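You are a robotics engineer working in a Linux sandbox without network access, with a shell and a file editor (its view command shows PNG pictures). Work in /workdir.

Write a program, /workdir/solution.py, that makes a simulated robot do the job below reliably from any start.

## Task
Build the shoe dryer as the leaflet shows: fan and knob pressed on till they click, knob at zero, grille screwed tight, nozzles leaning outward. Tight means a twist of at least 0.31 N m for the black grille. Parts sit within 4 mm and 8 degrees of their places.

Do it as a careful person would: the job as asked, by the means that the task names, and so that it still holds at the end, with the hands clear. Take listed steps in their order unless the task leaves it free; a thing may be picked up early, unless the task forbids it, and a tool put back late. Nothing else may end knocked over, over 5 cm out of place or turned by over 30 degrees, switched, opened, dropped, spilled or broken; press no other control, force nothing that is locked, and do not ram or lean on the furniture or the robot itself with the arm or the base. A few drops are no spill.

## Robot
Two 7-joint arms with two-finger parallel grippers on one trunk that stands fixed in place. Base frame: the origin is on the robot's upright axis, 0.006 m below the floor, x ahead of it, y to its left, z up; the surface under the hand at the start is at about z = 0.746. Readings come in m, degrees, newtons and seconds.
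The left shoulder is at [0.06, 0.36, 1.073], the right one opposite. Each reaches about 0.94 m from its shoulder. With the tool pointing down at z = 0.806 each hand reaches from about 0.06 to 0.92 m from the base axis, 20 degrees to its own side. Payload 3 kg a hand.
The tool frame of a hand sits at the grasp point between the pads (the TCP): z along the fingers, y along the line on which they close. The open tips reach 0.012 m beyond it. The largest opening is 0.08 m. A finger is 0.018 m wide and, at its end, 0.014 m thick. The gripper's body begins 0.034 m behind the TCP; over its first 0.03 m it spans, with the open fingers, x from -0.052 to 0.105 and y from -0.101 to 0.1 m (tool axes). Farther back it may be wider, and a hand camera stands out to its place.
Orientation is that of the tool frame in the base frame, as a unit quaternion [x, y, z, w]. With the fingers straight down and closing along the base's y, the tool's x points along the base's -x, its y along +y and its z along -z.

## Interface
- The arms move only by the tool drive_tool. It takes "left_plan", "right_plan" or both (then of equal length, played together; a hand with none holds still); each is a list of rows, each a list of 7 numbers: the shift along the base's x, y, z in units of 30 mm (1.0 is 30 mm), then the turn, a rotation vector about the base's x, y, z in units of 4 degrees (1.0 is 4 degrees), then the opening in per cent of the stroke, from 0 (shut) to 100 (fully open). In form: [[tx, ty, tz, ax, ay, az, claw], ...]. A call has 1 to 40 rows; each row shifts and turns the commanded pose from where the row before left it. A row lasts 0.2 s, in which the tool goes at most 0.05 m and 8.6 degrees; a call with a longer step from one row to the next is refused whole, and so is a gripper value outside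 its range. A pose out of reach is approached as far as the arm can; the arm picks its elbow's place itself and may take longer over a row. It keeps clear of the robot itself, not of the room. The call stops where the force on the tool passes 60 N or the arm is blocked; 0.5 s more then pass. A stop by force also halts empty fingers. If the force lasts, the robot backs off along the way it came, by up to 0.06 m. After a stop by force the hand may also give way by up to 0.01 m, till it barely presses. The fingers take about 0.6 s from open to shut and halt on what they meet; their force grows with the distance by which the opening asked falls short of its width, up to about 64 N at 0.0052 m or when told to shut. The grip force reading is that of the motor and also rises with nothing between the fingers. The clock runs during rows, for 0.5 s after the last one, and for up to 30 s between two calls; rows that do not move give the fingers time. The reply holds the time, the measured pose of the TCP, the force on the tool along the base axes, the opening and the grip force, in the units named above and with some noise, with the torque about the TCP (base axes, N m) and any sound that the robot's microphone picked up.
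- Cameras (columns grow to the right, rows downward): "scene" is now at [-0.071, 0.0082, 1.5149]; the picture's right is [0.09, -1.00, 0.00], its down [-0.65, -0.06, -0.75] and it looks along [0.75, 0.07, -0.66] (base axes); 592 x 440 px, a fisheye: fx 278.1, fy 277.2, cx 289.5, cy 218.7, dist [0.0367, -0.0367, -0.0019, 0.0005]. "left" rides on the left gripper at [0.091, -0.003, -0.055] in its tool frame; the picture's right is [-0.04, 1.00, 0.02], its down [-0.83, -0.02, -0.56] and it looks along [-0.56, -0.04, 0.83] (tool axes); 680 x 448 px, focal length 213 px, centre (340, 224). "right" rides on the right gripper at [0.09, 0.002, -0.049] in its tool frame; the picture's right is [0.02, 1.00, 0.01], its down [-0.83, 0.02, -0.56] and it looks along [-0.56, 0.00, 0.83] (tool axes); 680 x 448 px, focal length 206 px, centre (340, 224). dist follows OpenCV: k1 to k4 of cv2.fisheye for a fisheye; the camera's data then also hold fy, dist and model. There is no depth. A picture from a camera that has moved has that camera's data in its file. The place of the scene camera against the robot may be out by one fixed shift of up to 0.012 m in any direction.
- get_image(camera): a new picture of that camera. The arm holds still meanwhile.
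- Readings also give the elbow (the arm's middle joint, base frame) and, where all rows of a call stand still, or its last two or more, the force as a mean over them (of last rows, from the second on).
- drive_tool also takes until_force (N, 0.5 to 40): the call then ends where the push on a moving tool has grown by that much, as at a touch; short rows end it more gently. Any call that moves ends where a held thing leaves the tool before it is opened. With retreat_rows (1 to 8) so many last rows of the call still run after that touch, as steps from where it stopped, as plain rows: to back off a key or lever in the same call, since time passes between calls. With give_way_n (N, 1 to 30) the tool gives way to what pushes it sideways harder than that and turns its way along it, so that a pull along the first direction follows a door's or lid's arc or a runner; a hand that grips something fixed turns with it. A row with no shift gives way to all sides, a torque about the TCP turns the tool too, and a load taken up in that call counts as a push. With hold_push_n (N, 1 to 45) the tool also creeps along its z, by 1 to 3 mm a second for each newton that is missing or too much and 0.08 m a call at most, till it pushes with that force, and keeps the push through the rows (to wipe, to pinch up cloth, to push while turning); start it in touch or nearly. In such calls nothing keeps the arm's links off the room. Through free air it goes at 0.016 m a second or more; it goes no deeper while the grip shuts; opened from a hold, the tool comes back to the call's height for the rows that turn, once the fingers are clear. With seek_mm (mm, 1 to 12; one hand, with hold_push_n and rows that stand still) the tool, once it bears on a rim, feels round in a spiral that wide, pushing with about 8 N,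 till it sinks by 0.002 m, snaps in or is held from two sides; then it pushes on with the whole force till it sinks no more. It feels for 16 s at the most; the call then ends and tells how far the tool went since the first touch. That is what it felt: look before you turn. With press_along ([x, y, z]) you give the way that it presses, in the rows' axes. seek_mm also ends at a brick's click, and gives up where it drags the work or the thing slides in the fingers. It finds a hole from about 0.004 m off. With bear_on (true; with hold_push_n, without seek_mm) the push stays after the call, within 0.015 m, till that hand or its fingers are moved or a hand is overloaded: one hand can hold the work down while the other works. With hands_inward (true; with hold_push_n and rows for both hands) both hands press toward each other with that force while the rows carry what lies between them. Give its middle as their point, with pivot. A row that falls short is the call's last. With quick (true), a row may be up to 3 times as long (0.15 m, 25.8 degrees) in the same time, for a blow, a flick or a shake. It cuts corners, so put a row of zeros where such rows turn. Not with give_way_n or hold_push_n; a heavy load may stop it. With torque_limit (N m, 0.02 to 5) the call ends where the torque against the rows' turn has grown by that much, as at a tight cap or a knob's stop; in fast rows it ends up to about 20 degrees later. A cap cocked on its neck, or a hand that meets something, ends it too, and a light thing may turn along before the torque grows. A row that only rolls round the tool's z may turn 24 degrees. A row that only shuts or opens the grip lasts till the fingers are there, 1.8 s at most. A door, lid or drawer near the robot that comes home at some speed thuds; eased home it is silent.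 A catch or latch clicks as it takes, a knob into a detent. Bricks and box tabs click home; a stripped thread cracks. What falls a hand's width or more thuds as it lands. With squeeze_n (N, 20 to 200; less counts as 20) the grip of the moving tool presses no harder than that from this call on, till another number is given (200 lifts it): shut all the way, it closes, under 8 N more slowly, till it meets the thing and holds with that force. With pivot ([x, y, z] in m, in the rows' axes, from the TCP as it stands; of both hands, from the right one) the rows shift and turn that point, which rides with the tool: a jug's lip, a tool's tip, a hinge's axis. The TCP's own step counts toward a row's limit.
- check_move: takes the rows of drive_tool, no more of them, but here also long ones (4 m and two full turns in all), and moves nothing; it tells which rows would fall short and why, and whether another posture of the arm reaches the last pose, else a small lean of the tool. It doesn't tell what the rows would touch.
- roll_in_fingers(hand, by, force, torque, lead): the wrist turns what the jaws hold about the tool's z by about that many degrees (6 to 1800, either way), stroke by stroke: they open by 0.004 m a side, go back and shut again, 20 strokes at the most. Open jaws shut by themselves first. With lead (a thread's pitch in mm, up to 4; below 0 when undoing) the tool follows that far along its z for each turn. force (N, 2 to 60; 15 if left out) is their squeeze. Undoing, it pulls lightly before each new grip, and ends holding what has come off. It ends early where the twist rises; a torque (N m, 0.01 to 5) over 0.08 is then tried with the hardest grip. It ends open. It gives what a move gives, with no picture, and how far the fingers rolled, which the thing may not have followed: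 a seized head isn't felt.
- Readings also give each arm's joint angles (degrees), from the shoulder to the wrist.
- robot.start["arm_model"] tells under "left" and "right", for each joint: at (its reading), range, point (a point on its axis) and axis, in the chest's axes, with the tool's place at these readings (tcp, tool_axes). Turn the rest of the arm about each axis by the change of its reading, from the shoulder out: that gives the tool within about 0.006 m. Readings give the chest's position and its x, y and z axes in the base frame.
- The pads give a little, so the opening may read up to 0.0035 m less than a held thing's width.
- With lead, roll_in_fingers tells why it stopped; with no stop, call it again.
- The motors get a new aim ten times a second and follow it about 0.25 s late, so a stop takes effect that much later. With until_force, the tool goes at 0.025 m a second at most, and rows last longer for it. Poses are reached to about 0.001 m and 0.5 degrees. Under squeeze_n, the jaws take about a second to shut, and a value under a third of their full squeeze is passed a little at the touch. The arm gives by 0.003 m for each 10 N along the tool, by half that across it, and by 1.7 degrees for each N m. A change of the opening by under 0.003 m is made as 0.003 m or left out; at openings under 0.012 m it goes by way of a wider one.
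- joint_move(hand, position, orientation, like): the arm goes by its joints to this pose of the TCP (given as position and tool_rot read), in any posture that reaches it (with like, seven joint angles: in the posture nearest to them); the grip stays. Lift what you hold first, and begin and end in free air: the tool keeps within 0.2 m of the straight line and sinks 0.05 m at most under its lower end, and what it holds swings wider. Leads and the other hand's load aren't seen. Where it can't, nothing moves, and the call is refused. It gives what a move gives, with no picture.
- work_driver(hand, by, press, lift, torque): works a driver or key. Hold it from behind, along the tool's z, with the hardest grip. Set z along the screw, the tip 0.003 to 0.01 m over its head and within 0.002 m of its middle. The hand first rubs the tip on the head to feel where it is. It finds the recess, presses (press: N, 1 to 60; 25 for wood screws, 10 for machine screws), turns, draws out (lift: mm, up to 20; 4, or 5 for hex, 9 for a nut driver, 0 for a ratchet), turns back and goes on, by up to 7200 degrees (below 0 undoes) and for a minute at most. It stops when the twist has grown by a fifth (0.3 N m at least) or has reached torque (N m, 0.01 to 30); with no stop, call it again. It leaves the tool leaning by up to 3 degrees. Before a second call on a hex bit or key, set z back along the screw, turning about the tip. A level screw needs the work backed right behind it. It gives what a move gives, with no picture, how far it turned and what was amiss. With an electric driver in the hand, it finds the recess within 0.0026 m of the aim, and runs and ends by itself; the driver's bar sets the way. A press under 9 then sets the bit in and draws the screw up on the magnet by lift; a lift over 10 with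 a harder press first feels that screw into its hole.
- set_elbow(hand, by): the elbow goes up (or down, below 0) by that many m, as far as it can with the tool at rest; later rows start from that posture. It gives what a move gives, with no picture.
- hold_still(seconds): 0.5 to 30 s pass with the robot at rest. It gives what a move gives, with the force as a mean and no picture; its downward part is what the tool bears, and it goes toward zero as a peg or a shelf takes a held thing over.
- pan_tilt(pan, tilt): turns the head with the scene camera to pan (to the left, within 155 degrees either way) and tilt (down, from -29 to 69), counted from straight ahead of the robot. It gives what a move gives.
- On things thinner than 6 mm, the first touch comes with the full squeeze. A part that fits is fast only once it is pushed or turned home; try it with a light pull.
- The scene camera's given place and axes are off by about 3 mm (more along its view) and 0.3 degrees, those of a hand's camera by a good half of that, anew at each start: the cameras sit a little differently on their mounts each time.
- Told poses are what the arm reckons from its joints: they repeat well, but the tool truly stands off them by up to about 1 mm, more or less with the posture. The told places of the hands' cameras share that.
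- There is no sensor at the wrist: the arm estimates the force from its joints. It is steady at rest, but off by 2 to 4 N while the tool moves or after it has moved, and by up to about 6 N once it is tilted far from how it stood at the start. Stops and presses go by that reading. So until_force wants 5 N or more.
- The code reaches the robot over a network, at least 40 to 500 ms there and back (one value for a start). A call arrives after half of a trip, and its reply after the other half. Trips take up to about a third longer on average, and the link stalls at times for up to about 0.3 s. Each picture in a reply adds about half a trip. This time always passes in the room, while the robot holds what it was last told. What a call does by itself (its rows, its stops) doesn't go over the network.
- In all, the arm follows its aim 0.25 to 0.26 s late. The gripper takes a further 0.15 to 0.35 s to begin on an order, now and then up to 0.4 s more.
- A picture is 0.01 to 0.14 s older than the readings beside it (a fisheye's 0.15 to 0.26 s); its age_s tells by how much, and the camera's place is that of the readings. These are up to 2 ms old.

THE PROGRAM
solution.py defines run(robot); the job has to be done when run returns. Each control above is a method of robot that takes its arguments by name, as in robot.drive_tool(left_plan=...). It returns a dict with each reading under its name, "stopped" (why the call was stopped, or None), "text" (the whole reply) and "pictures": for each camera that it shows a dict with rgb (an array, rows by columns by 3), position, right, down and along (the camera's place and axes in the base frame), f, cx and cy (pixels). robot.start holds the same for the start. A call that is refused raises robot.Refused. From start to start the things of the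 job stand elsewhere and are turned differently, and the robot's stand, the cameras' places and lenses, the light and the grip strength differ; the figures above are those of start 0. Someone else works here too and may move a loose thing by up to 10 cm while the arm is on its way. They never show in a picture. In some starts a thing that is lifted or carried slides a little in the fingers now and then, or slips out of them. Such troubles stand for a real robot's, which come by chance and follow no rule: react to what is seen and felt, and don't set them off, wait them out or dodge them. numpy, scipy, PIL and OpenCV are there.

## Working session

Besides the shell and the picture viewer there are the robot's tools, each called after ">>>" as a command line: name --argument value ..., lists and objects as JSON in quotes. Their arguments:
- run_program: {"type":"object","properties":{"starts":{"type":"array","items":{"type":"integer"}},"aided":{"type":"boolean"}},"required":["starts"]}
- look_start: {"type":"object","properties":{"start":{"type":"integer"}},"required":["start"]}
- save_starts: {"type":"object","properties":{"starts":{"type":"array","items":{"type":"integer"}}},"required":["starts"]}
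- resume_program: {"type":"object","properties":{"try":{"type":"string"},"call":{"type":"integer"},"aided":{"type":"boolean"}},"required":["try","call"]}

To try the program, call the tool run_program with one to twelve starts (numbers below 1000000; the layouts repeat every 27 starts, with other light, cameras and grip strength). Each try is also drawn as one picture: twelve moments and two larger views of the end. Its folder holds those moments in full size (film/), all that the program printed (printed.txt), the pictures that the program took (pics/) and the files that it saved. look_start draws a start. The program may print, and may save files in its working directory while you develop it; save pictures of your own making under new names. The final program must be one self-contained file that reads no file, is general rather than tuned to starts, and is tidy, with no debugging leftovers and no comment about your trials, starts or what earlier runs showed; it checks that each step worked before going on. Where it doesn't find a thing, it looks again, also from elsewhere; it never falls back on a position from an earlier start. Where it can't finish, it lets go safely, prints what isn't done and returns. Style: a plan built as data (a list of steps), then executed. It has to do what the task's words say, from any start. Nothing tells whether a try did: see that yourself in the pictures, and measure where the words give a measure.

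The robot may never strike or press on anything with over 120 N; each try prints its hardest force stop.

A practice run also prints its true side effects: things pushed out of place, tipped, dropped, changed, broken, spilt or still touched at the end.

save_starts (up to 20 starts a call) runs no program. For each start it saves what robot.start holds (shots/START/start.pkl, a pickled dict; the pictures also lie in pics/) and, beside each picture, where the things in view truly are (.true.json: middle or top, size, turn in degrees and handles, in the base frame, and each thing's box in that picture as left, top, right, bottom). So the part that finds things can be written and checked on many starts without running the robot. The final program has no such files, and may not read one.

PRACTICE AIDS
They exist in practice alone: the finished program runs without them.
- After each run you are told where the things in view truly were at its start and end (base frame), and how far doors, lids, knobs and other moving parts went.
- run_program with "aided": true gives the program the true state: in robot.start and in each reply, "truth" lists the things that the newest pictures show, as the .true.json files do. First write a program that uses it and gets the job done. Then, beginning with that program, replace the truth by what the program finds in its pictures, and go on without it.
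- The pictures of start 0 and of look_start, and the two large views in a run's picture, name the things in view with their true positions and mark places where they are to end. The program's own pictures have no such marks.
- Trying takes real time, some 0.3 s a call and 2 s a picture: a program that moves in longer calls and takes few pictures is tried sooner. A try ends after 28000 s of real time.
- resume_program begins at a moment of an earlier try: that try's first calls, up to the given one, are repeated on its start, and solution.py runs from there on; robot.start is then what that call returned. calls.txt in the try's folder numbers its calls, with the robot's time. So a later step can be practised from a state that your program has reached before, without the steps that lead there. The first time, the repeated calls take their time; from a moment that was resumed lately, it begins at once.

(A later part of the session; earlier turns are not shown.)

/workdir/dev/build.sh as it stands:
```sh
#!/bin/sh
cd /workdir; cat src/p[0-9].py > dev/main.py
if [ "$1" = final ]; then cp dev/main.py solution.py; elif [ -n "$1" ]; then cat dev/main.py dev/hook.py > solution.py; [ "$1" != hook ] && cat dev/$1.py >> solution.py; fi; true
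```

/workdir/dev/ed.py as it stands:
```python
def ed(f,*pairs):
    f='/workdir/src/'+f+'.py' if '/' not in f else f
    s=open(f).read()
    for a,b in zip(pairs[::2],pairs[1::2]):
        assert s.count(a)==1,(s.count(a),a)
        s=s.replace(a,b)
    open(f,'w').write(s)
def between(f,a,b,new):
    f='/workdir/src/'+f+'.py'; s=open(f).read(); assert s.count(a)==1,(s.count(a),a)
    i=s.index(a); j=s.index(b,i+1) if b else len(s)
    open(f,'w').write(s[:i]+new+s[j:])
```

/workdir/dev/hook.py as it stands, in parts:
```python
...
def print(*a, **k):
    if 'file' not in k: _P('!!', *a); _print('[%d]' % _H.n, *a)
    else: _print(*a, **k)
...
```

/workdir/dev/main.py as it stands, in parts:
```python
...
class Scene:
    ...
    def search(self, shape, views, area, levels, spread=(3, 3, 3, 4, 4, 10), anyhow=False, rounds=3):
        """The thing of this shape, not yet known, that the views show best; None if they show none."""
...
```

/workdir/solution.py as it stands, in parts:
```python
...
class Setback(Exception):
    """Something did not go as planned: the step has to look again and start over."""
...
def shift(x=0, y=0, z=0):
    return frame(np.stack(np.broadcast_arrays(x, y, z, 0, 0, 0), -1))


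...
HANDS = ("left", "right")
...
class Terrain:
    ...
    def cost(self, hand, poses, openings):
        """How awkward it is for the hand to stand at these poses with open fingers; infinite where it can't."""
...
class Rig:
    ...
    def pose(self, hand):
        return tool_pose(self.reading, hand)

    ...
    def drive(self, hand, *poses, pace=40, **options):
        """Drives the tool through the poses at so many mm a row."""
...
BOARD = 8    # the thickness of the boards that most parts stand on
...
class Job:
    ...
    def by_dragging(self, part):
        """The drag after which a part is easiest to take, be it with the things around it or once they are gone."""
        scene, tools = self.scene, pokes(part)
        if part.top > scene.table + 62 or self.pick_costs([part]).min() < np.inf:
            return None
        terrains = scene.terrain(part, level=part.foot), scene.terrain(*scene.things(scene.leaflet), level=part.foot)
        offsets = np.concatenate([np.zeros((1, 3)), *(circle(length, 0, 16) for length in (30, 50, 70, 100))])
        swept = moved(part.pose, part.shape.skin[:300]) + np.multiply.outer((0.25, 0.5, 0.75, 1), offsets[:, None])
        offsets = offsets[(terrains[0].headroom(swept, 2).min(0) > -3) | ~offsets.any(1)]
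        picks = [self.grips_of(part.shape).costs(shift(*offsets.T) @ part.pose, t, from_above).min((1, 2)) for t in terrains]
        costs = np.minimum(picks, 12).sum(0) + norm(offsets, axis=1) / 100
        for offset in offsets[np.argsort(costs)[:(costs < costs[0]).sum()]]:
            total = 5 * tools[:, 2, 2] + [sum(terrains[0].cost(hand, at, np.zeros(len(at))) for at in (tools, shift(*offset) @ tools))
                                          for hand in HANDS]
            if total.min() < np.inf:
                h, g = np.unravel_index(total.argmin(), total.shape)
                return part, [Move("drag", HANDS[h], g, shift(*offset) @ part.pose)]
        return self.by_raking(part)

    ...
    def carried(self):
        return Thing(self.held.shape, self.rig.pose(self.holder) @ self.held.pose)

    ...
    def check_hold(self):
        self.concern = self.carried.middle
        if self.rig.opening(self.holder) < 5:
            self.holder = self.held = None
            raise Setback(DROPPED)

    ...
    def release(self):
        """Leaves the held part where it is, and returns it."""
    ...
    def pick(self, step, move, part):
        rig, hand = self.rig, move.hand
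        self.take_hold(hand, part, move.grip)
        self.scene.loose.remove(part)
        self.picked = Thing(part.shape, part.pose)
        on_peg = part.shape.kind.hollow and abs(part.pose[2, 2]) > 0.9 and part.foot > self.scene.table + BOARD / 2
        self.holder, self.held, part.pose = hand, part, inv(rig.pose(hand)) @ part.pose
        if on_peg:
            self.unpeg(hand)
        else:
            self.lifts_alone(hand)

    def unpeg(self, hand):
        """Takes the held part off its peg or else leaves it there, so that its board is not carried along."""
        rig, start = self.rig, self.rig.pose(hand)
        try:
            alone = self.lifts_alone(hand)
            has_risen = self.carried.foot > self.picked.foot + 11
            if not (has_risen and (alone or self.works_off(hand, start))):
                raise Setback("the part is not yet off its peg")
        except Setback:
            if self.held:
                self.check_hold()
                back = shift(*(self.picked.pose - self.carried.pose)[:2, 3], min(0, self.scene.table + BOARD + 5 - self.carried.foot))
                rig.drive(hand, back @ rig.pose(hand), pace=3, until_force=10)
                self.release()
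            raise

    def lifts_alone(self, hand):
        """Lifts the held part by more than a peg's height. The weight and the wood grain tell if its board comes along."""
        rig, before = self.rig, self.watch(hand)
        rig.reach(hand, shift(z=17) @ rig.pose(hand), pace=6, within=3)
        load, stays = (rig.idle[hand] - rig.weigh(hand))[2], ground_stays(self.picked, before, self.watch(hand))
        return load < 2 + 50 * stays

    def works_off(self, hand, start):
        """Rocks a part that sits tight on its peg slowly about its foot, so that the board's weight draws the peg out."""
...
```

```bash
cd /workdir/dev; cat > e.py <<'E'
from ed import *
between('p4','    def unpeg(self, hand):','    def lifts_alone(','''    def unpeg(self, hand, lifts):
        """Takes the held part off its peg or else leaves it there, so that its board is not carried along."""
        rig, board = self.rig, self.scene.table + BOARD
        try:
            for _ in range(lifts):  # the fingers may slide up a part that stays where it is
                start = shift(z=self.picked.foot - self.carried.foot) @ rig.pose(hand)
                alone = self.lifts_alone(hand)
                if self.carried.foot > self.picked.foot + 11:
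                    if alone or self.works_off(hand, start):
                        return
                    break
            raise Setback("the part is not yet off its peg")
        except Setback:
            if self.held:
                self.check_hold()
                back = shift(*(self.picked.pose - self.carried.pose)[:2, 3], min(0, board + 5 - self.carried.foot))
                rig.drive(hand, back @ rig.pose(hand), pace=3, until_force=10)
                self.release()
            raise

''')
ed('p4','            self.unpeg(hand)\n','            self.unpeg(hand, lifts=2 if self.setbacks[step] > 1 else 1)\n',
'''            total = 5 * tools[:, 2, 2] + [sum(terrains[0].cost(hand, at, np.zeros(len(at))) for at in (tools, shift(*offset) @ tools))
                                          for hand in HANDS]
''','''            ends = tools, shift(*offset) @ tools
            total = 5 * tools[:, 2, 2] + [sum(terrains[0].cost(hand, at, np.zeros(len(at))) for at in ends) for hand in HANDS]
''')
E
python e.py; ./build.sh hook; python -c "import ast;ast.parse(open('/workdir/solution.py').read())"; rm -rf ../src_bak_091; cp -r ../src ../src_bak_091; df -h /workdir | tail -1; cat ends/068.py | head -50 | cut -c1-200
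```

```text
/dev/vda        252G   33G   49G  40% /
# base; short x2; long x2; nozzles x4; cartridges x2; filter; grille; knob
D={
181:dict(b=(553,216,775,-94),s=[(477,140,830,-94),(488,300,830,-94)],l=[(619,131,858,-93),(629,290,858,86)],n=[(489,313,897,86),(476,128,897,-94),(631,303,953,86),(618,119,953,-93)],c=[(547,136,785),(
182:dict(b=(704,91,791,-91),s=[(628,7,849,89),(630,177,849,90)],l=[(781,176,879,-91),(779,5,879,-90)],n=[(630,191,921,91),(628,-7,921,-90),(779,-9,980,-91),(781,190,980,89)],c=[(704,5,801),(705,178,80
183:dict(b=(606,-6,771,-91),s=[(533,-86,828,89),(535,77,828,-92)],l=[(680,75,856,89),(678,-88,856,-91)],n=[(677,-102,953,-91),(680,87,953,89),(535,90,896,88),(533,-99,896,-91)],c=[(605,-88,781),(608,7
184:dict(b=(683,23,774,-76),s=[(632,-74,830,104),(594,84,830,-76)],l=[(773,-39,858,104),(733,119,858,105)],n=[(730,131,955,105),(590,97,898,104),(776,-52,955,-76),(636,-86,898,-76)],c=[(703,-56,783),(
185:dict(b=(658,297,790,-80),s=[(600,200,848,-80),(569,367,848,100)],l=[(747,227,877,100),(716,394,877,101)],n=[(602,187,918,-80),(713,407,977,101),(568,380,918,101),(750,214,977,-80)],c=[(673,213,799
186:dict(b=(665,306,789,-79),s=[(577,374,846,100),(608,210,846,102)],l=[(753,238,875,-79),(722,401,875,100)],n=[(756,225,974,-79),(720,414,974,100),(575,387,916,100),(611,197,916,-76)],c=[(681,224,799
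187:dict(b=(646,283,770,-81),s=[(562,352,826,99),(587,191,826,-81)],l=[(704,374,855,99),(730,213,855,-81)],n=[(703,387,951,97),(732,201,951,-81),(590,179,894,-81),(560,365,894,99)],c=[(658,202,780),(6
188:dict(b=(687,-1,771,-96),s=[(605,-77,828,85),(621,90,828,84)],l=[(769,76,858,84),(753,-91,858,-95)],n=[(770,90,957,85),(752,-105,957,-95),(623,103,898,84),(604,-90,898,-95)],c=[(679,-84,780),(695,8
189:dict(b=(604,126,786,-1),s=[(687,51,843,0),(519,53,843,-1)],l=[(521,202,873,179),(689,199,873,-1)],n=[(508,202,972,180),(703,199,972,-1),(506,53,913,179),(700,51,913,0)],c=[(687,125,796),(520,128,7
190:dict(b=(712,96,776,-96),s=[(650,182,831,86),(634,23,831,85)],l=[(790,167,859,84),(774,9,859,-96)],n=[(651,194,897,86),(633,11,897,-95),(791,180,953,85),(773,-3,953,-95)],c=[(704,16,786),(720,175,7
191:dict(b=(705,20,781,-104),s=[(618,-40,835,-103),(657,115,835,-104)],l=[(754,-74,863,-104),(793,80,863,-105)],n=[(660,127,902,75),(615,-52,902,-103),(751,-86,957,-105),(796,93,957,75)],c=[(686,-58,7
192:dict(b=(669,129,776,-93),s=[(603,213,831,87),(594,51,831,-93)],l=[(736,44,859,-93),(745,206,859,-93)],n=[(735,31,955,-93),(746,218,955,86),(593,39,898,-93),(603,226,898,87)],c=[(666,48,785),(673,2
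}
import numpy as np
w=lambda a,m=360:(a+m/2)%m-m/2
for st,d in D.items():
    b=np.array(d['b'],float); a=np.radians(b[3]); R=np.array([[np.cos(a),np.sin(a),0],[-np.sin(a),np.cos(a),0],[0,0,1]])
    loc=lambda p:R@(np.array(p[:3])-b[:3])
    sc=np.mean([np.hypot(*loc(p)[:2]) for p in d['s']+d['l']])/np.hypot(86,76)
    err={};ang=[]
    def add(n,p,nom): err.setdefault(n,[]).append(np.linalg.norm(loc(p)-sc*np.array(nom)))
    for p in d['s']: add('short',p,(86*np.sign(loc(p)[0]),-76,59)); ang.append(w(p[3]-b[3],180))
    for p in d['l']: add('long',p,(86*np.sign(loc(p)[0]),76,89)); ang.append(w(p[3]-b[3],180))
    for p in d['n']:
        x,y,_=loc(p); add('nozzle',p,(99.5*np.sign(x),76*np.sign(y),131+60*(y>0))); ang.append(w(p[3]-b[3]-180*(x<0)))
    for p in d['c']: add('cart',p,(86*np.sign(loc(p)[0]),0,10))
    add('filter',d['f'],(0,0,26.3)); add('grille',d['g'],(0,0,36)); add('knob',d['k'],(0,-83,27.5))
    print(st,'scale %.3f'%sc,{k:round(max(v),1) for k,v in err.items()},'max turn err',max(map(abs,ang)),'knob',w(d['k'][3]-b[3]))
```

>>> run_program --starts '[298,300,303,307,309,312,314,316,320,322]'

```text
start 298: the program ran to its end; ended at 1475 s after 812 calls; force stops 0; side effects: none; picture: runs/092_start298/film.png
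truly, at the start (base frame, m): shoe dryer base middle [0.712, 0.096, 0.776], turned -96.0 degrees; short black duct middle [0.752, -0.175, 0.783], turned 138.0 degrees; teal nozzle middle [0.893, 0.447, 0.795], turned 79.0 degrees; short black duct middle [0.726, -0.101, 0.783], turned 34.0 degrees; teal nozzle middle [0.824, 0.502, 0.794], turned 38.0 degrees; long white duct middle [0.806, -0.097, 0.811], turned -168.0 degrees; teal nozzle middle [0.845, 0.313, 0.794], turned 151.0 degrees; long white duct middle [0.76, -0.309, 0.803], turned 166.0 degrees; teal nozzle middle [0.754, 0.371, 0.794], turned 102.0 degrees; yellow charcoal cartridge middle [0.84, -0.288, 0.762], turned -135.0 degrees; yellow charcoal cartridge middle [0.587, -0.238, 0.769], turned -96.0 degrees; blue filter middle [0.633, 0.498, 0.754], turned 166.0 degrees; white fan wheel middle [0.625, -0.139, 0.758], turned -96.0 degrees; black grille middle [0.614, 0.368, 0.762], turned -109.0 degrees; orange timer knob middle [0.723, 0.437, 0.755], turned 88.0 degrees; duct board middle [0.695, -0.183, 0.748], turned -96.0 degrees
truly, at the end (base frame, m): shoe dryer base middle [0.713, 0.096, 0.776], turned -96.0 degrees; short black duct middle [0.651, 0.182, 0.831], turned 84.0 degrees; teal nozzle middle [0.652, 0.195, 0.897], turned 83.0 degrees; short black duct middle [0.635, 0.024, 0.831], turned 84.0 degrees; teal nozzle middle [0.634, 0.011, 0.897], turned -96.0 degrees; long white duct middle [0.791, 0.169, 0.859], turned 84.0 degrees; teal nozzle middle [0.793, 0.181, 0.953], turned 84.0 degrees; long white duct middle [0.774, 0.01, 0.859], turned -96.0 degrees; teal nozzle middle [0.773, -0.003, 0.953], turned -96.0 degrees; yellow charcoal cartridge middle [0.704, 0.017,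 0.786], turned -120.0 degrees; yellow charcoal cartridge middle [0.721, 0.175, 0.786], turned -158.0 degrees; blue filter middle [0.713, 0.097, 0.801], turned 138.0 degrees; black grille middle [0.713, 0.096, 0.81], turned 95.0 degrees; orange timer knob middle [0.636, 0.104, 0.802], turned -97.0 degrees
[276] first cartridge: the part has left the fingers
[672] second low nozzle: the part is not yet off its peg
[738] second low nozzle: the part is not yet off its peg
[812] The shoe dryer is built.
[812] time 1474.5 cpu 121

start 300: the program ran to its end; ended at 972 s after 606 calls; force stops 0; side effects: none; picture: runs/092_start300/film.png
truly, at the start (base frame, m): shoe dryer base middle [0.67, 0.129, 0.776], turned -93.0 degrees; short black duct middle [0.673, -0.065, 0.782], turned 129.0 degrees; teal nozzle middle [0.792, 0.456, 0.793], turned -76.0 degrees; short black duct middle [0.769, -0.146, 0.782], turned -62.0 degrees; teal nozzle middle [0.726, 0.498, 0.793], turned 146.0 degrees; long white duct middle [0.816, -0.277, 0.803], turned 150.0 degrees; teal nozzle middle [0.795, 0.304, 0.793], turned -25.0 degrees; long white duct middle [0.797, -0.073, 0.811], turned -62.0 degrees; teal nozzle middle [0.72, 0.338, 0.793], turned -97.0 degrees; yellow charcoal cartridge middle [0.663, -0.116, 0.768], turned 157.0 degrees; yellow charcoal cartridge middle [0.53, -0.176, 0.768], turned -103.0 degrees; blue filter middle [0.531, 0.511, 0.749], turned -96.0 degrees; white fan wheel middle [0.581, -0.082, 0.757], turned -103.0 degrees; black grille middle [0.566, 0.359, 0.761], turned -150.0 degrees; orange timer knob middle [0.638, 0.504, 0.753], turned 98.0 degrees; duct board middle [0.646, -0.136, 0.747], turned -103.0 degrees
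truly, at the end (base frame, m): shoe dryer base middle [0.67, 0.129, 0.776], turned -93.0 degrees; short black duct middle [0.594, 0.052, 0.831], turned 87.0 degrees; teal nozzle middle [0.736, 0.031, 0.955], turned -93.0 degrees; short black duct middle [0.603, 0.213, 0.831], turned -92.0 degrees; teal nozzle middle [0.746, 0.219, 0.955], turned 87.0 degrees; long white duct middle [0.737, 0.044, 0.859], turned -93.0 degrees; teal nozzle middle [0.594, 0.039, 0.898], turned -93.0 degrees; long white duct middle [0.745, 0.206, 0.859], turned -92.0 degrees; teal nozzle middle [0.604, 0.226, 0.898], turned 88.0 degrees; yellow charcoal cartridge middle [0.665, 0.048, 0.785], turned -173.0 degrees; yellow charcoal cartridge middle [0.674, 0.209, 0.785], turned 8.0 degrees; blue filter middle [0.669, 0.129, 0.801], turned -121.0 degrees; black grille middle [0.67, 0.129, 0.81], turned 144.0 degrees; orange timer knob middle [0.592, 0.133, 0.802], turned -92.0 degrees
[606] The shoe dryer is built.
[606] time 971.8 cpu 100

start 303: the program ran to its end; ended at 1008 s after 714 calls; force stops 0; side effects: none; picture: runs/092_start303/film.png
truly, at the start (base frame, m): shoe dryer base middle [0.735, 0.122, 0.789], turned -93.0 degrees; short black duct middle [0.737, -0.13, 0.795], turned 76.0 degrees; teal nozzle middle [0.863, 0.473, 0.806], turned 99.0 degrees; short black duct middle [0.749, -0.196, 0.795], turned 0.0 degrees; teal nozzle middle [0.799, 0.508, 0.806], turned 35.0 degrees; long white duct middle [0.837, -0.206, 0.824], turned 15.0 degrees; teal nozzle middle [0.88, 0.37, 0.806], turned -81.0 degrees; long white duct middle [0.783, -0.105, 0.824], turned -109.0 degrees; teal nozzle middle [0.776, 0.337, 0.806], turned 84.0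 degrees; yellow charcoal cartridge middle [0.748, -0.284, 0.781], turned 51.0 degrees; yellow charcoal cartridge middle [0.609, -0.247, 0.781], turned -96.0 degrees; blue filter middle [0.647, 0.469, 0.764], turned -140.0 degrees; white fan wheel middle [0.648, -0.146, 0.77], turned -96.0 degrees; black grille middle [0.637, 0.332, 0.773], turned -36.0 degrees; orange timer knob middle [0.741, 0.422, 0.765], turned 116.0 degrees; nozzle board middle [0.751, 0.403, 0.759], turned -81.0 degrees
truly, at the end (base frame, m): shoe dryer base middle [0.735, 0.122, 0.789], turned -93.0 degrees; short black duct middle [0.658, 0.045, 0.845], turned 86.0 degrees; teal nozzle middle [0.667, 0.222, 0.913], turned 89.0 degrees; short black duct middle [0.667, 0.209, 0.845], turned -92.0 degrees; teal nozzle middle [0.813, 0.214, 0.97], turned 86.0 degrees; long white duct middle [0.812, 0.2, 0.873], turned 86.0 degrees; teal nozzle middle [0.657, 0.032, 0.913], turned -94.0 degrees; long white duct middle [0.802, 0.036, 0.873], turned 87.0 degrees; teal nozzle middle [0.801, 0.024, 0.97], turned -94.0 degrees; yellow charcoal cartridge middle [0.73, 0.04, 0.798], turned 84.0 degrees; yellow charcoal cartridge middle [0.739, 0.204, 0.798], turned -111.0 degrees; blue filter middle [0.735, 0.122, 0.814], turned -165.0 degrees; black grille middle [0.735, 0.122, 0.823], turned -7.0 degrees; orange timer knob middle [0.656, 0.127, 0.815], turned -92.0 degrees
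[362] first long duct: the part has left the fingers
[536] second high nozzle: the part has left the fingers
[714] The shoe dryer is built.
[714] time 1008.3 cpu 152

start 307: the program ran to its end; ended at 1256 s after 687 calls; force stops 0; side effects: none; picture: runs/092_start307/film.png
truly, at the start (base frame, m): shoe dryer base middle [0.702, 0.073, 0.784], turned -89.0 degrees; short black duct middle [0.739, -0.191, 0.791], turned 92.0 degrees; teal nozzle middle [0.809, 0.447, 0.802], turned -3.0 degrees; short black duct middle [0.772, -0.256, 0.791], turned -69.0 degrees; teal nozzle middle [0.694, 0.418, 0.802], turned -155.0 degrees; long white duct middle [0.83, -0.21, 0.819], turned 77.0 degrees; teal nozzle middle [0.804, 0.281, 0.802], turned -91.0 degrees; long white duct middle [0.748, -0.12, 0.811], turned -133.0 degrees; teal nozzle middle [0.726, 0.282, 0.802], turned -91.0 degrees; yellow charcoal cartridge middle [0.756, -0.325, 0.777], turned -20.0 degrees; yellow charcoal cartridge middle [0.609, -0.31, 0.777], turned -88.0 degrees; blue filter middle [0.532, 0.426, 0.761], turned -146.0 degrees; white fan wheel middle [0.633, -0.208, 0.766], turned -88.0 degrees; black grille middle [0.595, 0.295, 0.77], turned 152.0 degrees; orange timer knob middle [0.605, 0.387, 0.762], turned -24.0 degrees; nozzle board middle [0.681, 0.339, 0.756], turned -91.0 degrees
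truly, at the end (base frame, m): shoe dryer base middle [0.706, 0.071, 0.784], turned -99.0 degrees; short black duct middle [0.624, 0.004, 0.839], turned 81.0 degrees; teal nozzle middle [0.761, -0.031, 0.96], turned -99.0 degrees; short black duct middle [0.649, 0.16, 0.839], turned -99.0 degrees; teal nozzle middle [0.789, 0.151, 0.96], turned 82.0 degrees; long white duct middle [0.763, -0.018, 0.867], turned 81.0 degrees; teal nozzle middle [0.622, -0.008, 0.905], turned -99.0 degrees; long white duct middle [0.787, 0.138, 0.867], turned -98.0 degrees; teal nozzle middle [0.651, 0.173, 0.905], turned 81.0 degrees; yellow charcoal cartridge middle [0.693, -0.007, 0.794], turned -70.0 degrees; yellow charcoal cartridge middle [0.719, 0.15, 0.794], turned 158.0 degrees; blue filter middle [0.706, 0.071, 0.809], turned 176.0 degrees; black grille middle [0.706, 0.071, 0.818], turned 173.0 degrees; orange timer knob middle [0.63, 0.083, 0.81], turned -99.0 degrees
[687] The shoe dryer is built.
[687] time 1256.1 cpu 106

start 309: the program ran to its end; ended at 811 s after 599 calls; force stops 0; side effects: none; picture: runs/092_start309/film.png
truly, at the start (base frame, m): shoe dryer base middle [0.631, 0.068, 0.783], turned -90.0 degrees; short black duct middle [0.666, -0.198, 0.79], turned -41.0 degrees; teal nozzle middle [0.76, 0.375, 0.801], turned 83.0 degrees; short black duct middle [0.757, -0.065, 0.758], turned 161.0 degrees; teal nozzle middle [0.685, 0.384, 0.801], turned 83.0 degrees; long white duct middle [0.655, -0.133, 0.817], turned -42.0 degrees; teal nozzle middle [0.747, 0.268, 0.801], turned -97.0 degrees; long white duct middle [0.797, -0.326, 0.81], turned 47.0 degrees; teal nozzle middle [0.652, 0.262, 0.801], turned 158.0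 degrees; yellow charcoal cartridge middle [0.794, -0.17, 0.768], turned -39.0 degrees; yellow charcoal cartridge middle [0.54, -0.277, 0.776], turned -90.0 degrees; blue filter middle [0.523, 0.44, 0.76], turned -6.0 degrees; white fan wheel middle [0.567, -0.175, 0.765], turned -90.0 degrees; black grille middle [0.479, 0.255, 0.766], turned -19.0 degrees; orange timer knob middle [0.612, 0.398, 0.761], turned -167.0 degrees; nozzle board middle [0.633, 0.336, 0.755], turned -97.0 degrees
truly, at the end (base frame, m): shoe dryer base middle [0.626, 0.071, 0.783], turned -90.0 degrees; short black duct middle [0.556, 0.15, 0.838], turned -90.0 degrees; teal nozzle middle [0.556, -0.022, 0.904], turned -90.0 degrees; short black duct middle [0.556, -0.009, 0.838], turned 90.0 degrees; teal nozzle middle [0.556, 0.163, 0.904], turned 91.0 degrees; long white duct middle [0.697, 0.151, 0.866], turned -89.0 degrees; teal nozzle middle [0.697, -0.022, 0.96], turned -89.0 degrees; long white duct middle [0.697, -0.009, 0.866], turned 90.0 degrees; teal nozzle middle [0.697, 0.163, 0.96], turned 91.0 degrees; yellow charcoal cartridge middle [0.625, 0.15, 0.792], turned 84.0 degrees; yellow charcoal cartridge middle [0.626, -0.009, 0.793], turned -49.0 degrees; blue filter middle [0.626, 0.072, 0.808], turned -32.0 degrees; black grille middle [0.626, 0.071, 0.817], turned 84.0 degrees; orange timer knob middle [0.549, 0.071, 0.809], turned -90.0 degrees
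[599] The shoe dryer is built.
[599] time 810.8 cpu 101

start 312: the program ran to its end; ended at 1059 s after 639 calls; force stops 0; side effects: none; picture: runs/092_start312/film.png
truly, at the start (base frame, m): shoe dryer base middle [0.675, 0.061, 0.78], turned -85.0 degrees; short black duct middle [0.802, -0.312, 0.787], turned -80.0 degrees; teal nozzle middle [0.734, 0.453, 0.798], turned 107.0 degrees; short black duct middle [0.755, -0.306, 0.787], turned 70.0 degrees; teal nozzle middle [0.664, 0.432, 0.798], turned 107.0 degrees; long white duct middle [0.815, -0.219, 0.816], turned 176.0 degrees; teal nozzle middle [0.768, 0.342, 0.798], turned -73.0 degrees; long white duct middle [0.748, -0.13, 0.816], turned 11.0 degrees; teal nozzle middle [0.685, 0.303, 0.798], turned 20.0 degrees; yellow charcoal cartridge middle [0.701, -0.294, 0.773], turned 97.0 degrees; yellow charcoal cartridge middle [0.592, -0.295, 0.773], turned -88.0 degrees; blue filter middle [0.533, 0.467, 0.756], turned 35.0 degrees; white fan wheel middle [0.618, -0.189, 0.762], turned -88.0 degrees; black grille middle [0.551, 0.252, 0.765], turned 39.0 degrees; orange timer knob middle [0.646, 0.338, 0.757], turned -145.0 degrees; duct board middle [0.696, -0.225, 0.751], turned -88.0 degrees
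truly, at the end (base frame, m): shoe dryer base middle [0.675, 0.061, 0.78], turned -85.0 degrees; short black duct middle [0.597, 0.137, 0.837], turned -85.0 degrees; teal nozzle middle [0.611, -0.039, 0.905], turned -86.0 degrees; short black duct middle [0.609, -0.027, 0.837], turned 94.0 degrees; teal nozzle middle [0.596, 0.149, 0.905], turned 95.0 degrees; long white duct middle [0.741, 0.148, 0.866], turned 95.0 degrees; teal nozzle middle [0.74, 0.161, 0.963], turned 95.0 degrees; long white duct middle [0.754, -0.015, 0.866], turned 94.0 degrees; teal nozzle middle [0.756, -0.028, 0.963], turned -86.0 degrees; yellow charcoal cartridge middle [0.681, -0.022, 0.79], turned 7.0 degrees; yellow charcoal cartridge middle [0.668, 0.142, 0.79], turned -9.0 degrees; blue filter middle [0.676, 0.06, 0.806], turned -7.0 degrees; black grille middle [0.675, 0.061, 0.815], turned 32.0 degrees; orange timer knob middle [0.596, 0.054, 0.807], turned -85.0 degrees
[639] The shoe dryer is built.
[639] time 1059.2 cpu 101

start 314: the program ran to its end; ended at 1574 s after 722 calls; force stops 0; side effects: none; picture: runs/092_start314/film.png
truly, at the start (base frame, m): shoe dryer base middle [0.7, 0.027, 0.778], turned -98.0 degrees; short black duct middle [0.848, -0.377, 0.753], turned -106.0 degrees; teal nozzle middle [0.842, 0.375, 0.796], turned 80.0 degrees; short black duct middle [0.813, -0.194, 0.784], turned -94.0 degrees; teal nozzle middle [0.771, 0.388, 0.796], turned 80.0 degrees; long white duct middle [0.788, -0.267, 0.812], turned 28.0 degrees; teal nozzle middle [0.822, 0.263, 0.796], turned -100.0 degrees; long white duct middle [0.724, -0.354, 0.812], turned 100.0 degrees; teal nozzle middle [0.751, 0.276, 0.796], turned -100.0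 degrees; yellow charcoal cartridge middle [0.732, -0.296, 0.77], turned 36.0 degrees; yellow charcoal cartridge middle [0.562, -0.303, 0.77], turned -98.0 degrees; blue filter middle [0.696, 0.439, 0.755], turned 35.0 degrees; white fan wheel middle [0.604, -0.205, 0.76], turned -98.0 degrees; black grille middle [0.607, 0.243, 0.764], turned 42.0 degrees; orange timer knob middle [0.692, 0.361, 0.756], turned 33.0 degrees; duct board middle [0.673, -0.252, 0.749], turned -98.0 degrees
truly, at the end (base frame, m): shoe dryer base middle [0.7, 0.027, 0.778], turned -98.0 degrees; short black duct middle [0.619, -0.043, 0.833], turned 83.0 degrees; teal nozzle middle [0.783, 0.11, 0.956], turned 83.0 degrees; short black duct middle [0.641, 0.116, 0.833], turned -98.0 degrees; teal nozzle middle [0.758, -0.074, 0.956], turned -97.0 degrees; long white duct middle [0.781, 0.097, 0.861], turned 84.0 degrees; teal nozzle middle [0.642, 0.128, 0.9], turned 82.0 degrees; long white duct middle [0.76, -0.062, 0.861], turned -97.0 degrees; teal nozzle middle [0.618, -0.056, 0.9], turned -97.0 degrees; yellow charcoal cartridge middle [0.689, -0.053, 0.787], turned -33.0 degrees; yellow charcoal cartridge middle [0.711, 0.107, 0.787], turned -34.0 degrees; blue filter middle [0.7, 0.028, 0.803], turned 78.0 degrees; black grille middle [0.7, 0.027, 0.812], turned 9.0 degrees; orange timer knob middle [0.623, 0.037, 0.804], turned -98.0 degrees
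[446] second high nozzle: the nozzle is not where it was
[722] The shoe dryer is built.
[722] time 1574.1 cpu 121

start 316: the program ran to its end; ended at 902 s after 594 calls; force stops 0; side effects: none; picture: runs/092_start316/film.png
truly, at the start (base frame, m): shoe dryer base middle [0.681, 0.14, 0.775], turned -89.0 degrees; short black duct middle [0.742, -0.26, 0.782], turned -110.0 degrees; teal nozzle middle [0.786, 0.45, 0.793], turned 84.0 degrees; short black duct middle [0.809, -0.168, 0.782], turned -48.0 degrees; teal nozzle middle [0.716, 0.456, 0.793], turned 84.0 degrees; long white duct middle [0.728, -0.07, 0.81], turned 174.0 degrees; teal nozzle middle [0.776, 0.34, 0.793], turned -96.0 degrees; long white duct middle [0.748, -0.149, 0.81], turned -123.0 degrees; teal nozzle middle [0.705, 0.347, 0.793], turned -96.0 degrees; yellow charcoal cartridge middle [0.68, -0.233, 0.768], turned -88.0 degrees; yellow charcoal cartridge middle [0.619, -0.235, 0.768], turned -88.0 degrees; blue filter middle [0.594, 0.523, 0.752], turned 113.0 degrees; white fan wheel middle [0.643, -0.132, 0.757], turned -88.0 degrees; black grille middle [0.535, 0.375, 0.761], turned -97.0 degrees; orange timer knob middle [0.653, 0.445, 0.753], turned 92.0 degrees; duct board middle [0.719, -0.166, 0.746], turned -88.0 degrees
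truly, at the end (base frame, m): shoe dryer base middle [0.68, 0.14, 0.775], turned -88.0 degrees; short black duct middle [0.611, 0.058, 0.83], turned -88.0 degrees; teal nozzle middle [0.748, 0.234, 0.953], turned 90.0 degrees; short black duct middle [0.607, 0.217, 0.83], turned -89.0 degrees; teal nozzle middle [0.753, 0.049, 0.953], turned -89.0 degrees; long white duct middle [0.748, 0.221, 0.858], turned 92.0 degrees; teal nozzle middle [0.607, 0.23, 0.897], turned 92.0 degrees; long white duct middle [0.753, 0.062, 0.858], turned -89.0 degrees; teal nozzle middle [0.611, 0.045, 0.897], turned -88.0 degrees; yellow charcoal cartridge middle [0.682, 0.059, 0.785], turned 157.0 degrees; yellow charcoal cartridge middle [0.678, 0.22, 0.785], turned -154.0 degrees; blue filter middle [0.68, 0.139, 0.8], turned 80.0 degrees; black grille middle [0.68, 0.14, 0.809], turned -147.0 degrees; orange timer knob middle [0.603, 0.137, 0.801], turned -89.0 degrees
[180] knob: the part has left the fingers
[594] The shoe dryer is built.
[594] time 902.0 cpu 124

start 320: the program ran to its end; ended at 1138 s after 711 calls; force stops 0; side effects: none; picture: runs/092_start320/film.png
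truly, at the start (base frame, m): shoe dryer base middle [0.659, 0.297, 0.79], turned -80.0 degrees; short black duct middle [0.709, 0.101, 0.796], turned -86.0 degrees; teal nozzle middle [0.749, 0.654, 0.807], turned 99.0 degrees; short black duct middle [0.729, -0.013, 0.796], turned 108.0 degrees; teal nozzle middle [0.618, 0.698, 0.807], turned -105.0 degrees; long white duct middle [0.859, -0.159, 0.768], turned 179.0 degrees; teal nozzle middle [0.769, 0.506, 0.807], turned 91.0 degrees; long white duct middle [0.8, -0.171, 0.768], turned 173.0 degrees; teal nozzle middle [0.693, 0.533, 0.807], turned -83.0 degrees; yellow charcoal cartridge middle [0.816, -0.104, 0.762], turned -176.0 degrees; yellow charcoal cartridge middle [0.625, -0.064, 0.782], turned -80.0 degrees; blue filter middle [0.46, 0.675, 0.761], turned -116.0 degrees; white fan wheel middle [0.635, 0.048, 0.77], turned -80.0 degrees; black grille middle [0.489, 0.494, 0.771], turned -6.0 degrees; orange timer knob middle [0.647, 0.583, 0.765], turned -179.0 degrees; duct board middle [0.719, 0.024, 0.759], turned -80.0 degrees
truly, at the end (base frame, m): shoe dryer base middle [0.66, 0.297, 0.79], turned -80.0 degrees; short black duct middle [0.602, 0.201, 0.848], turned -80.0 degrees; teal nozzle middle [0.604, 0.187, 0.918], turned -80.0 degrees; short black duct middle [0.571, 0.367, 0.848], turned 100.0 degrees; teal nozzle middle [0.716, 0.407, 0.977], turned 101.0 degrees; long white duct middle [0.749, 0.227, 0.877], turned -80.0 degrees; teal nozzle middle [0.568, 0.38, 0.918], turned 100.0 degrees; long white duct middle [0.718, 0.394, 0.877], turned -79.0 degrees; teal nozzle middle [0.752, 0.214, 0.977], turned -78.0 degrees; yellow charcoal cartridge middle [0.675, 0.214, 0.8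], turned 52.0 degrees; yellow charcoal cartridge middle [0.645, 0.381, 0.799], turned -131.0 degrees; blue filter middle [0.661, 0.296, 0.816], turned -129.0 degrees; black grille middle [0.66, 0.297, 0.825], turned 33.0 degrees; orange timer knob middle [0.58, 0.282, 0.817], turned -79.0 degrees
[711] The shoe dryer is built.
[711] time 1138.2 cpu 209

start 322: the program ran to its end; ended at 1542 s after 741 calls; force stops 0; side effects: none; picture: runs/092_start322/film.png
truly, at the start (base frame, m): shoe dryer base middle [0.646, 0.284, 0.77], turned -81.0 degrees; short black duct middle [0.779, 0.012, 0.777], turned -50.0 degrees; teal nozzle middle [0.711, 0.676, 0.789], turned 111.0 degrees; short black duct middle [0.794, 0.106, 0.777], turned 137.0 degrees; teal nozzle middle [0.644, 0.651, 0.789], turned 111.0 degrees; long white duct middle [0.851, -0.05, 0.805], turned -173.0 degrees; teal nozzle middle [0.752, 0.568, 0.789], turned -69.0 degrees; long white duct middle [0.828, -0.181, 0.744], turned -180.0 degrees; teal nozzle middle [0.684, 0.542, 0.789], turned -69.0 degrees; yellow charcoal cartridge middle [0.856, 0.06, 0.755], turned 69.0 degrees; yellow charcoal cartridge middle [0.612, -0.091, 0.762], turned -80.0 degrees; blue filter middle [0.473, 0.607, 0.747], turned -110.0 degrees; white fan wheel middle [0.622, 0.017, 0.752], turned -80.0 degrees; black grille middle [0.42, 0.489, 0.747], turned -80.0 degrees; orange timer knob middle [0.579, 0.622, 0.748], turned 63.0 degrees; duct board middle [0.704, -0.008, 0.741], turned -80.0 degrees
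truly, at the end (base frame, m): shoe dryer base middle [0.646, 0.283, 0.77], turned -81.0 degrees; short black duct middle [0.562, 0.353, 0.826], turned 99.0 degrees; teal nozzle middle [0.702, 0.388, 0.951], turned 100.0 degrees; short black duct middle [0.587, 0.192, 0.826], turned 99.0 degrees; teal nozzle middle [0.732, 0.201, 0.951], turned -81.0 degrees; long white duct middle [0.704, 0.376, 0.855], turned -81.0 degrees; teal nozzle middle [0.56, 0.365, 0.894], turned 99.0 degrees; long white duct middle [0.73, 0.214, 0.855], turned 99.0 degrees; teal nozzle middle [0.59, 0.179, 0.894], turned -81.0 degrees; yellow charcoal cartridge middle [0.659, 0.202, 0.78], turned -46.0 degrees; yellow charcoal cartridge middle [0.633, 0.365, 0.78], turned -116.0 degrees; blue filter middle [0.646, 0.283, 0.795], turned -149.0 degrees; black grille middle [0.646, 0.283, 0.804], turned 95.0 degrees; orange timer knob middle [0.568, 0.271, 0.796], turned -82.0 degrees
[741] The shoe dryer is built.
[741] time 1541.6 cpu 170
```

```bash
cd /workdir/dev/ends; sed -n '/^import numpy/,$p' 068.py > check.txt; cat > 092.py <<'E'
D={
298:dict(b=(713,96,776,-96),s=[(651,182,831,84),(635,24,831,84)],l=[(791,169,859,84),(774,10,859,-96)],n=[(652,195,897,83),(634,11,897,-96),(793,181,953,84),(773,-3,953,-96)],c=[(704,17,786),(721,175,786)],f=(713,97,801),g=(713,96,810),k=(636,104,802,-97)),
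300:dict(b=(670,129,776,-93),s=[(594,52,831,87),(603,213,831,-92)],l=[(737,44,859,-93),(745,206,859,-92)],n=[(736,31,955,-93),(746,219,955,87),(594,39,898,-93),(604,226,898,88)],c=[(665,48,785),(674,209,785)],f=(669,129,801),g=(670,129,810),k=(592,133,802,-92)),
303:dict(b=(735,122,789,-93),s=[(658,45,845,86),(667,209,845,-92)],l=[(812,200,873,86),(802,36,873,87)],n=[(667,222,913,89),(813,214,970,86),(657,32,913,-94),(801,24,970,-94)],c=[(730,40,798),(739,204,798)],f=(735,122,814),g=(735,122,823),k=(656,127,815,-92)),
307:dict(b=(706,71,784,-99),s=[(624,4,839,81),(649,160,839,-99)],l=[(763,-18,867,81),(787,138,867,-98)],n=[(761,-31,960,-99),(789,151,960,82),(622,-8,905,-99),(651,173,905,81)],c=[(693,-7,794),(719,150,794)],f=(706,71,809),g=(706,71,818),k=(630,83,810,-99)),
309:dict(b=(626,71,783,-90),s=[(556,150,838,-90),(556,-9,838,90)],l=[(697,151,866,-89),(697,-9,866,90)],n=[(556,-22,904,-90),(556,163,904,91),(697,-22,960,-89),(697,163,960,91)],c=[(625,150,792),(626,-9,793)],f=(626,72,808),g=(626,71,817),k=(549,71,809,-90)),
312:dict(b=(675,61,780,-85),s=[(597,137,837,-85),(609,-27,837,94)],l=[(741,148,866,95),(754,-15,866,94)],n=[(611,-39,905,-86),(596,149,905,95),(740,161,963,95),(756,-28,963,-86)],c=[(681,-22,790),(668,142,790)],f=(676,60,806),g=(675,61,815),k=(596,54,807,-85)),
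314:dict(b=(700,27,778,-98),s=[(619,-43,833,83),(641,116,833,-98)],l=[(781,97,861,84),(760,-62,861,-97)],n=[(783,110,956,83),(758,-74,956,-97),(642,128,900,82),(618,-56,900,-97)],c=[(689,-53,787),(711,107,787)],f=(700,28,803),g=(700,27,812),k=(623,37,804,-98)),
316:dict(b=(680,140,775,-88),s=[(611,58,830,-88),(607,217,830,-89)],l=[(748,221,858,92),(753,62,858,-89)],n=[(748,234,953,90),(753,49,953,-89),(607,230,897,92),(611,45,897,-88)],c=[(682,59,785),(678,220,785)],f=(680,139,800),g=(680,140,809),k=(603,137,801,-89)),
320:dict(b=(660,297,790,-80),s=[(602,201,848,-80),(571,367,848,100)],l=[(749,227,877,-80),(718,394,877,-79)],n=[(604,187,918,-80),(716,407,977,101),(568,380,918,100),(752,214,977,-78)],c=[(675,214,800),(645,381,799)],f=(661,296,816),g=(660,297,825),k=(580,282,817,-79)),
322:dict(b=(646,283,770,-81),s=[(562,353,826,99),(587,192,826,99)],l=[(704,376,855,-81),(730,214,855,99)],n=[(702,388,951,100),(732,201,951,-81),(560,365,894,99),(590,179,894,-81)],c=[(659,202,780),(633,365,780)],f=(646,283,795),g=(646,283,804),k=(568,271,796,-82)),
}
E
cat check.txt >> 092.py; python 092.py; cd /workdir; grep -E "follow base" runs/092_start307/log.txt | awk '{print}' | cut -c1-80 | awk 'NR<400' | grep -vE "\[ ?-?0\.[0-9]? +-?0\.[0-9]? " | head -20
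```

```text
298 scale 0.925 {'short': np.float64(0.8), 'long': np.float64(1.5), 'nozzle': np.float64(1.1), 'cart': np.float64(1.0), 'filter': np.float64(1.2), 'grille': np.float64(0.7), 'knob': np.float64(0.9)} max turn err 1.0 knob -1.0
300 scale 0.940 {'short': np.float64(0.6), 'long': np.float64(0.8), 'nozzle': np.float64(1.2), 'cart': np.float64(0.9), 'filter': np.float64(1.0), 'grille': np.float64(0.2), 'knob': np.float64(0.2)} max turn err 1.0 knob 1.0
303 scale 0.954 {'short': np.float64(1.3), 'long': np.float64(1.5), 'nozzle': np.float64(2.0), 'cart': np.float64(0.9), 'filter': np.float64(0.1), 'grille': np.float64(0.3), 'knob': np.float64(0.9)} max turn err 2.0 knob 1.0
307 scale 0.920 {'short': np.float64(0.9), 'long': np.float64(1.2), 'nozzle': np.float64(0.9), 'cart': np.float64(1.3), 'filter': np.float64(0.8), 'grille': np.float64(0.9), 'knob': np.float64(0.9)} max turn err 1.0 knob 0.0
309 scale 0.927 {'short': np.float64(0.9), 'long': np.float64(0.7), 'nozzle': np.float64(1.0), 'cart': np.float64(1.3), 'filter': np.float64(1.2), 'grille': np.float64(0.6), 'knob': np.float64(0.5)} max turn err 1.0 knob 0.0
312 scale 0.953 {'short': np.float64(1.7), 'long': np.float64(1.8), 'nozzle': np.float64(1.6), 'cart': np.float64(1.8), 'filter': np.float64(1.7), 'grille': np.float64(0.7), 'knob': np.float64(0.8)} max turn err 1.0 knob 0.0
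314 scale 0.933 {'short': np.float64(0.6), 'long': np.float64(1.0), 'nozzle': np.float64(1.5), 'cart': np.float64(0.7), 'filter': np.float64(1.1), 'grille': np.float64(0.4), 'knob': np.float64(0.9)} max turn err 2.0 knob 0.0
316 scale 0.928 {'short': np.float64(1.4), 'long': np.float64(1.3), 'nozzle': np.float64(1.9), 'cart': np.float64(1.7), 'filter': np.float64(1.2), 'grille': np.float64(0.6), 'knob': np.float64(0.6)} max turn err 2.0 knob -1.0
320 scale 0.984 {'short': np.float64(1.0), 'long': np.float64(1.3), 'nozzle': np.float64(1.7), 'cart': np.float64(1.1), 'filter': np.float64(1.4), 'grille': np.float64(0.4), 'knob': np.float64(0.9)} max turn err 2.0 knob 1.0
322 scale 0.950 {'short': np.float64(1.1), 'long': np.float64(1.2), 'nozzle': np.float64(0.9), 'cart': np.float64(1.4), 'filter': np.float64(0.0), 'grille': np.float64(0.2), 'knob': np.float64(0.4)} max turn err 1.0 knob -1.0
      follow base 0.19 [-2.4  8.5  0.4  0.   0.  -3.9]  
      follow base 0.66 [ 7.1 -9.3 -0.2  0.   0.  -6.1]  
      follow base 0.41 [-1.4 -0.9 -0.1  0.  -0.   0.6]  
```

```bash
cd /workdir; for s in 298 300 303 307 309 312 314 316 320 322; do echo "== $s"; grep -E "ROUTE" runs/092_start$s/log.txt | grep -E "draw|drag|rake|hand_over" | cut -c1-150; grep -cE "leant on" runs/092_start$s/log.txt; python - <<E
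import re
m=0;w=''
for l in open('runs/092_start$s/log.txt'):
    r=re.search(r' F \[([^\]]*)\]',l)
    if r:
        f=sum(float(x)**2 for x in r.group(1).split())**.5
        if f>m and 'bear' not in l and 'click' not in l: m=f;w=l[:60]
print(round(m),w)
E
done
```

```text
== 298
0
26   160 t292 L screw/twist  32 [0. 0. 0.] hold_push_n=20 torqu
== 300
0
24   159 t274 L screw/twist  40 [0. 0. 0.] hold_push_n=20 torqu
== 303
  ROUTE long duct [799.2 -45.4 805.4] pick right g1012 lean18 hand_over left g57 lean73 insert left g57 lean10
0
23   164 t254 L screw/push  3 [0. 0. 0.] hold_push_n=22.9 -> [7
== 307
0
24   192 t322 L screw/twist  40 [0. 0. 0.] hold_push_n=20 torqu
== 309
0
25   199 t292 L screw/twist  40 [0. 0. 0.] hold_push_n=20 torqu
== 312
0
24   176 t261 L screw/push  3 [0. 0. 0.] hold_push_n=21.1 -> [6
== 314
0
23   162 t326 L screw/twist  40 [0. 0. 0.] hold_push_n=20 torqu
== 316
0
28   142 t248 L screw/twist  40 [0. 0. 0.] hold_push_n=20 torqu
== 320
  ROUTE cartridge [421.7 253.3 762.4] pick right g426 lean40 hand_over left g94 lean94 insert left g94 lean0
  ROUTE long duct [ 859.2 -158.   767. ] drag right g8 lean35
  ROUTE long duct [ 845.8 -156.7  763.6] pick right g1097 lean20 hand_over left g142 lean47 insert left g142 lean0
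0
25   158 t270 L screw/push  3 [0. 0. 0.] hold_push_n=22.0 -> [6
== 322
  ROUTE long duct [ 828.6 -180.6  744.6] pick right g1099 lean25 hand_over left g142 lean44 insert left g142 lean0
0
26   180 t320 L screw/push  3 [0. 0. 0.] hold_push_n=20.8 -> [6
```

```bash
cd /workdir; grep -B22 -A14 "follow base 0.19" runs/092_start307/log.txt | cut -c1-175
```

```text
  201 t350 L travel/reach/drive  2 [ -0.    0.1 -32.4] -> [605.4 385.9 805. ] F [1.  0.7 1.7] Tz 0.09 w34.9 E68
  202 img left approach/watch/look
      follow knob 0.59 [-0.4  0.6  0.1 -0.   0.  -0.1]  
  203 t351 L approach/reach/drive  1 [ -0.4   0.6 -17. ] -> [605.1 386.6 787.4] F [-0.6  0.3  0.3] Tz 0.05 w34.9 E71
  204 t353 L approach/lower/drive  4 [ -0.  -0. -18.] until_force=6 -> [605.2 386.1 769.9] F [-0.7  0.7  0.9] Tz -0.05 w34.9 E75
      short 0.3
  205 img left approach/watch/look
      follow knob 0.57 [ 0.3  0.5  0.2 -0.   0.   1. ]  
  206 t354 L take_hold/reach/drive  1 [0.2 0.6 0.1] -> [605.  387.  769.8] F [0.6 0.5 0.8] Tz 0.0 w34.9 E75
  208 t357 L take_hold/close_on/grip  1 [0. 0. 0.] -> [604.9 387.1 769.8] F [0.6 0.5 0.7] Tz -0.01 w24.5 E75
  209 img left lifts_alone/watch/look
      held knob 0.54 0.18 [-0.   0.3 -0.   0.   0.   0. ] 
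  210 t359 L lifts_alone/reach/drive  3 [-0.3  0.1 17. ] -> [604.6 387.4 786.8] F [-1.8  0.8 -0.5] Tz -0.11 w24.5 E72
  212 img left lifts_alone/watch/look
      held knob 0.68 0.27 [-0.2 -0.2 -0.1  0.   0.   0.1] 
      LOAD 1.3 stays 0.34 knob free foot 7.4 []
  213 t363 L carry/travel/drive  3 [-0.2  0.  50.8] -> [604.4 386.9 837.7] F [-0.9  0.9  0.3] Tz -0.11 w24.5 E61
  214 t365 L carry/travel/drive  4 [  33.8 -140.2    4.3] -> [638.4 246.3 842.4] F [-2.1  0.8  0.1] Tz -0.12 w24.5 E40
  215 t367 L carry/travel/drive  5 [ -13.3 -173.8   18.5] -> [625.3  72.7 860.9] F [-2.   1.4  0.7] Tz -0.19 w24.5 E13
  216 t368 L travel/reach/drive  1 [ -0.1   0.1 -10.8] -> [625.2  72.9 850.3] F [-0.8  0.7  1.1] Tz -0.02 w24.5 E13
  217 img left insert/watch/look
      held knob 0.78 0.32 [ 0.1  0.4  0.1 -0.   0.  -0.3] 
      follow base 0.19 [-2.4  8.5  0.4  0.   0.  -3.9]  
  218 t370 L insert/reach/drive  3 [ -2.2  13.4 -18.6] -> [622.5  86.6 830.8] F [-0.9 -0.5  1. ] Tz 0.01 w24.5 E10
  219 img left insert/watch/look
      held knob 0.81 0.35 [-0.1 -0.  -0.1  0.   0.  -0. ] 
      follow base 0.66 [ 7.1 -9.3 -0.2  0.   0.  -6.1]  
  220 t372 L insert/reach/drive  1 [ 8.1 -1.1 -0.1] -> [631.3  86.1 831.2] F [ 0.1  0.  -0.2] Tz 0.04 w24.5 E3
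  221 t374 L goes_in/lower/drive  5 [ -0.1  -0.2 -20.1] until_force=6 -> [631.3  85.2 818.6] F [-1.   2.8  1.1] Tz -0.03 w24.5 E4 stopped in row 5 (left hand): the force on th
      short 7.5
  222 t375 L release/lift_off/grip  1 [0. 0. 0.] -> [631.3  85.3 818.6] F [-1.1  2.7  0.9] Tz -0.01 w34.6 E4
  223 t376 L lift_off/back_out/drive  3 [-0.   0.1 35.2] -> [630.5  85.7 853.9] F [-1.  -0.5  0.1] Tz -0.11 w34.6 E2
  224 img left gauge/watch/look
      follow base 0.67 [ 0.2 -0.1  0.   0.   0.  -0. ]  
      follow knob 0.83 [ 0.  -0.   0.5  0.1  0.3 -0.1]  
      gauge 0.5
  225 t379 L fly/travel/drive  4 [-0.6  0.3 80.9] -> [631.   85.5 934.7] F [0.2 0.7 0. ] Tz -0.06 w34.6 E1
```

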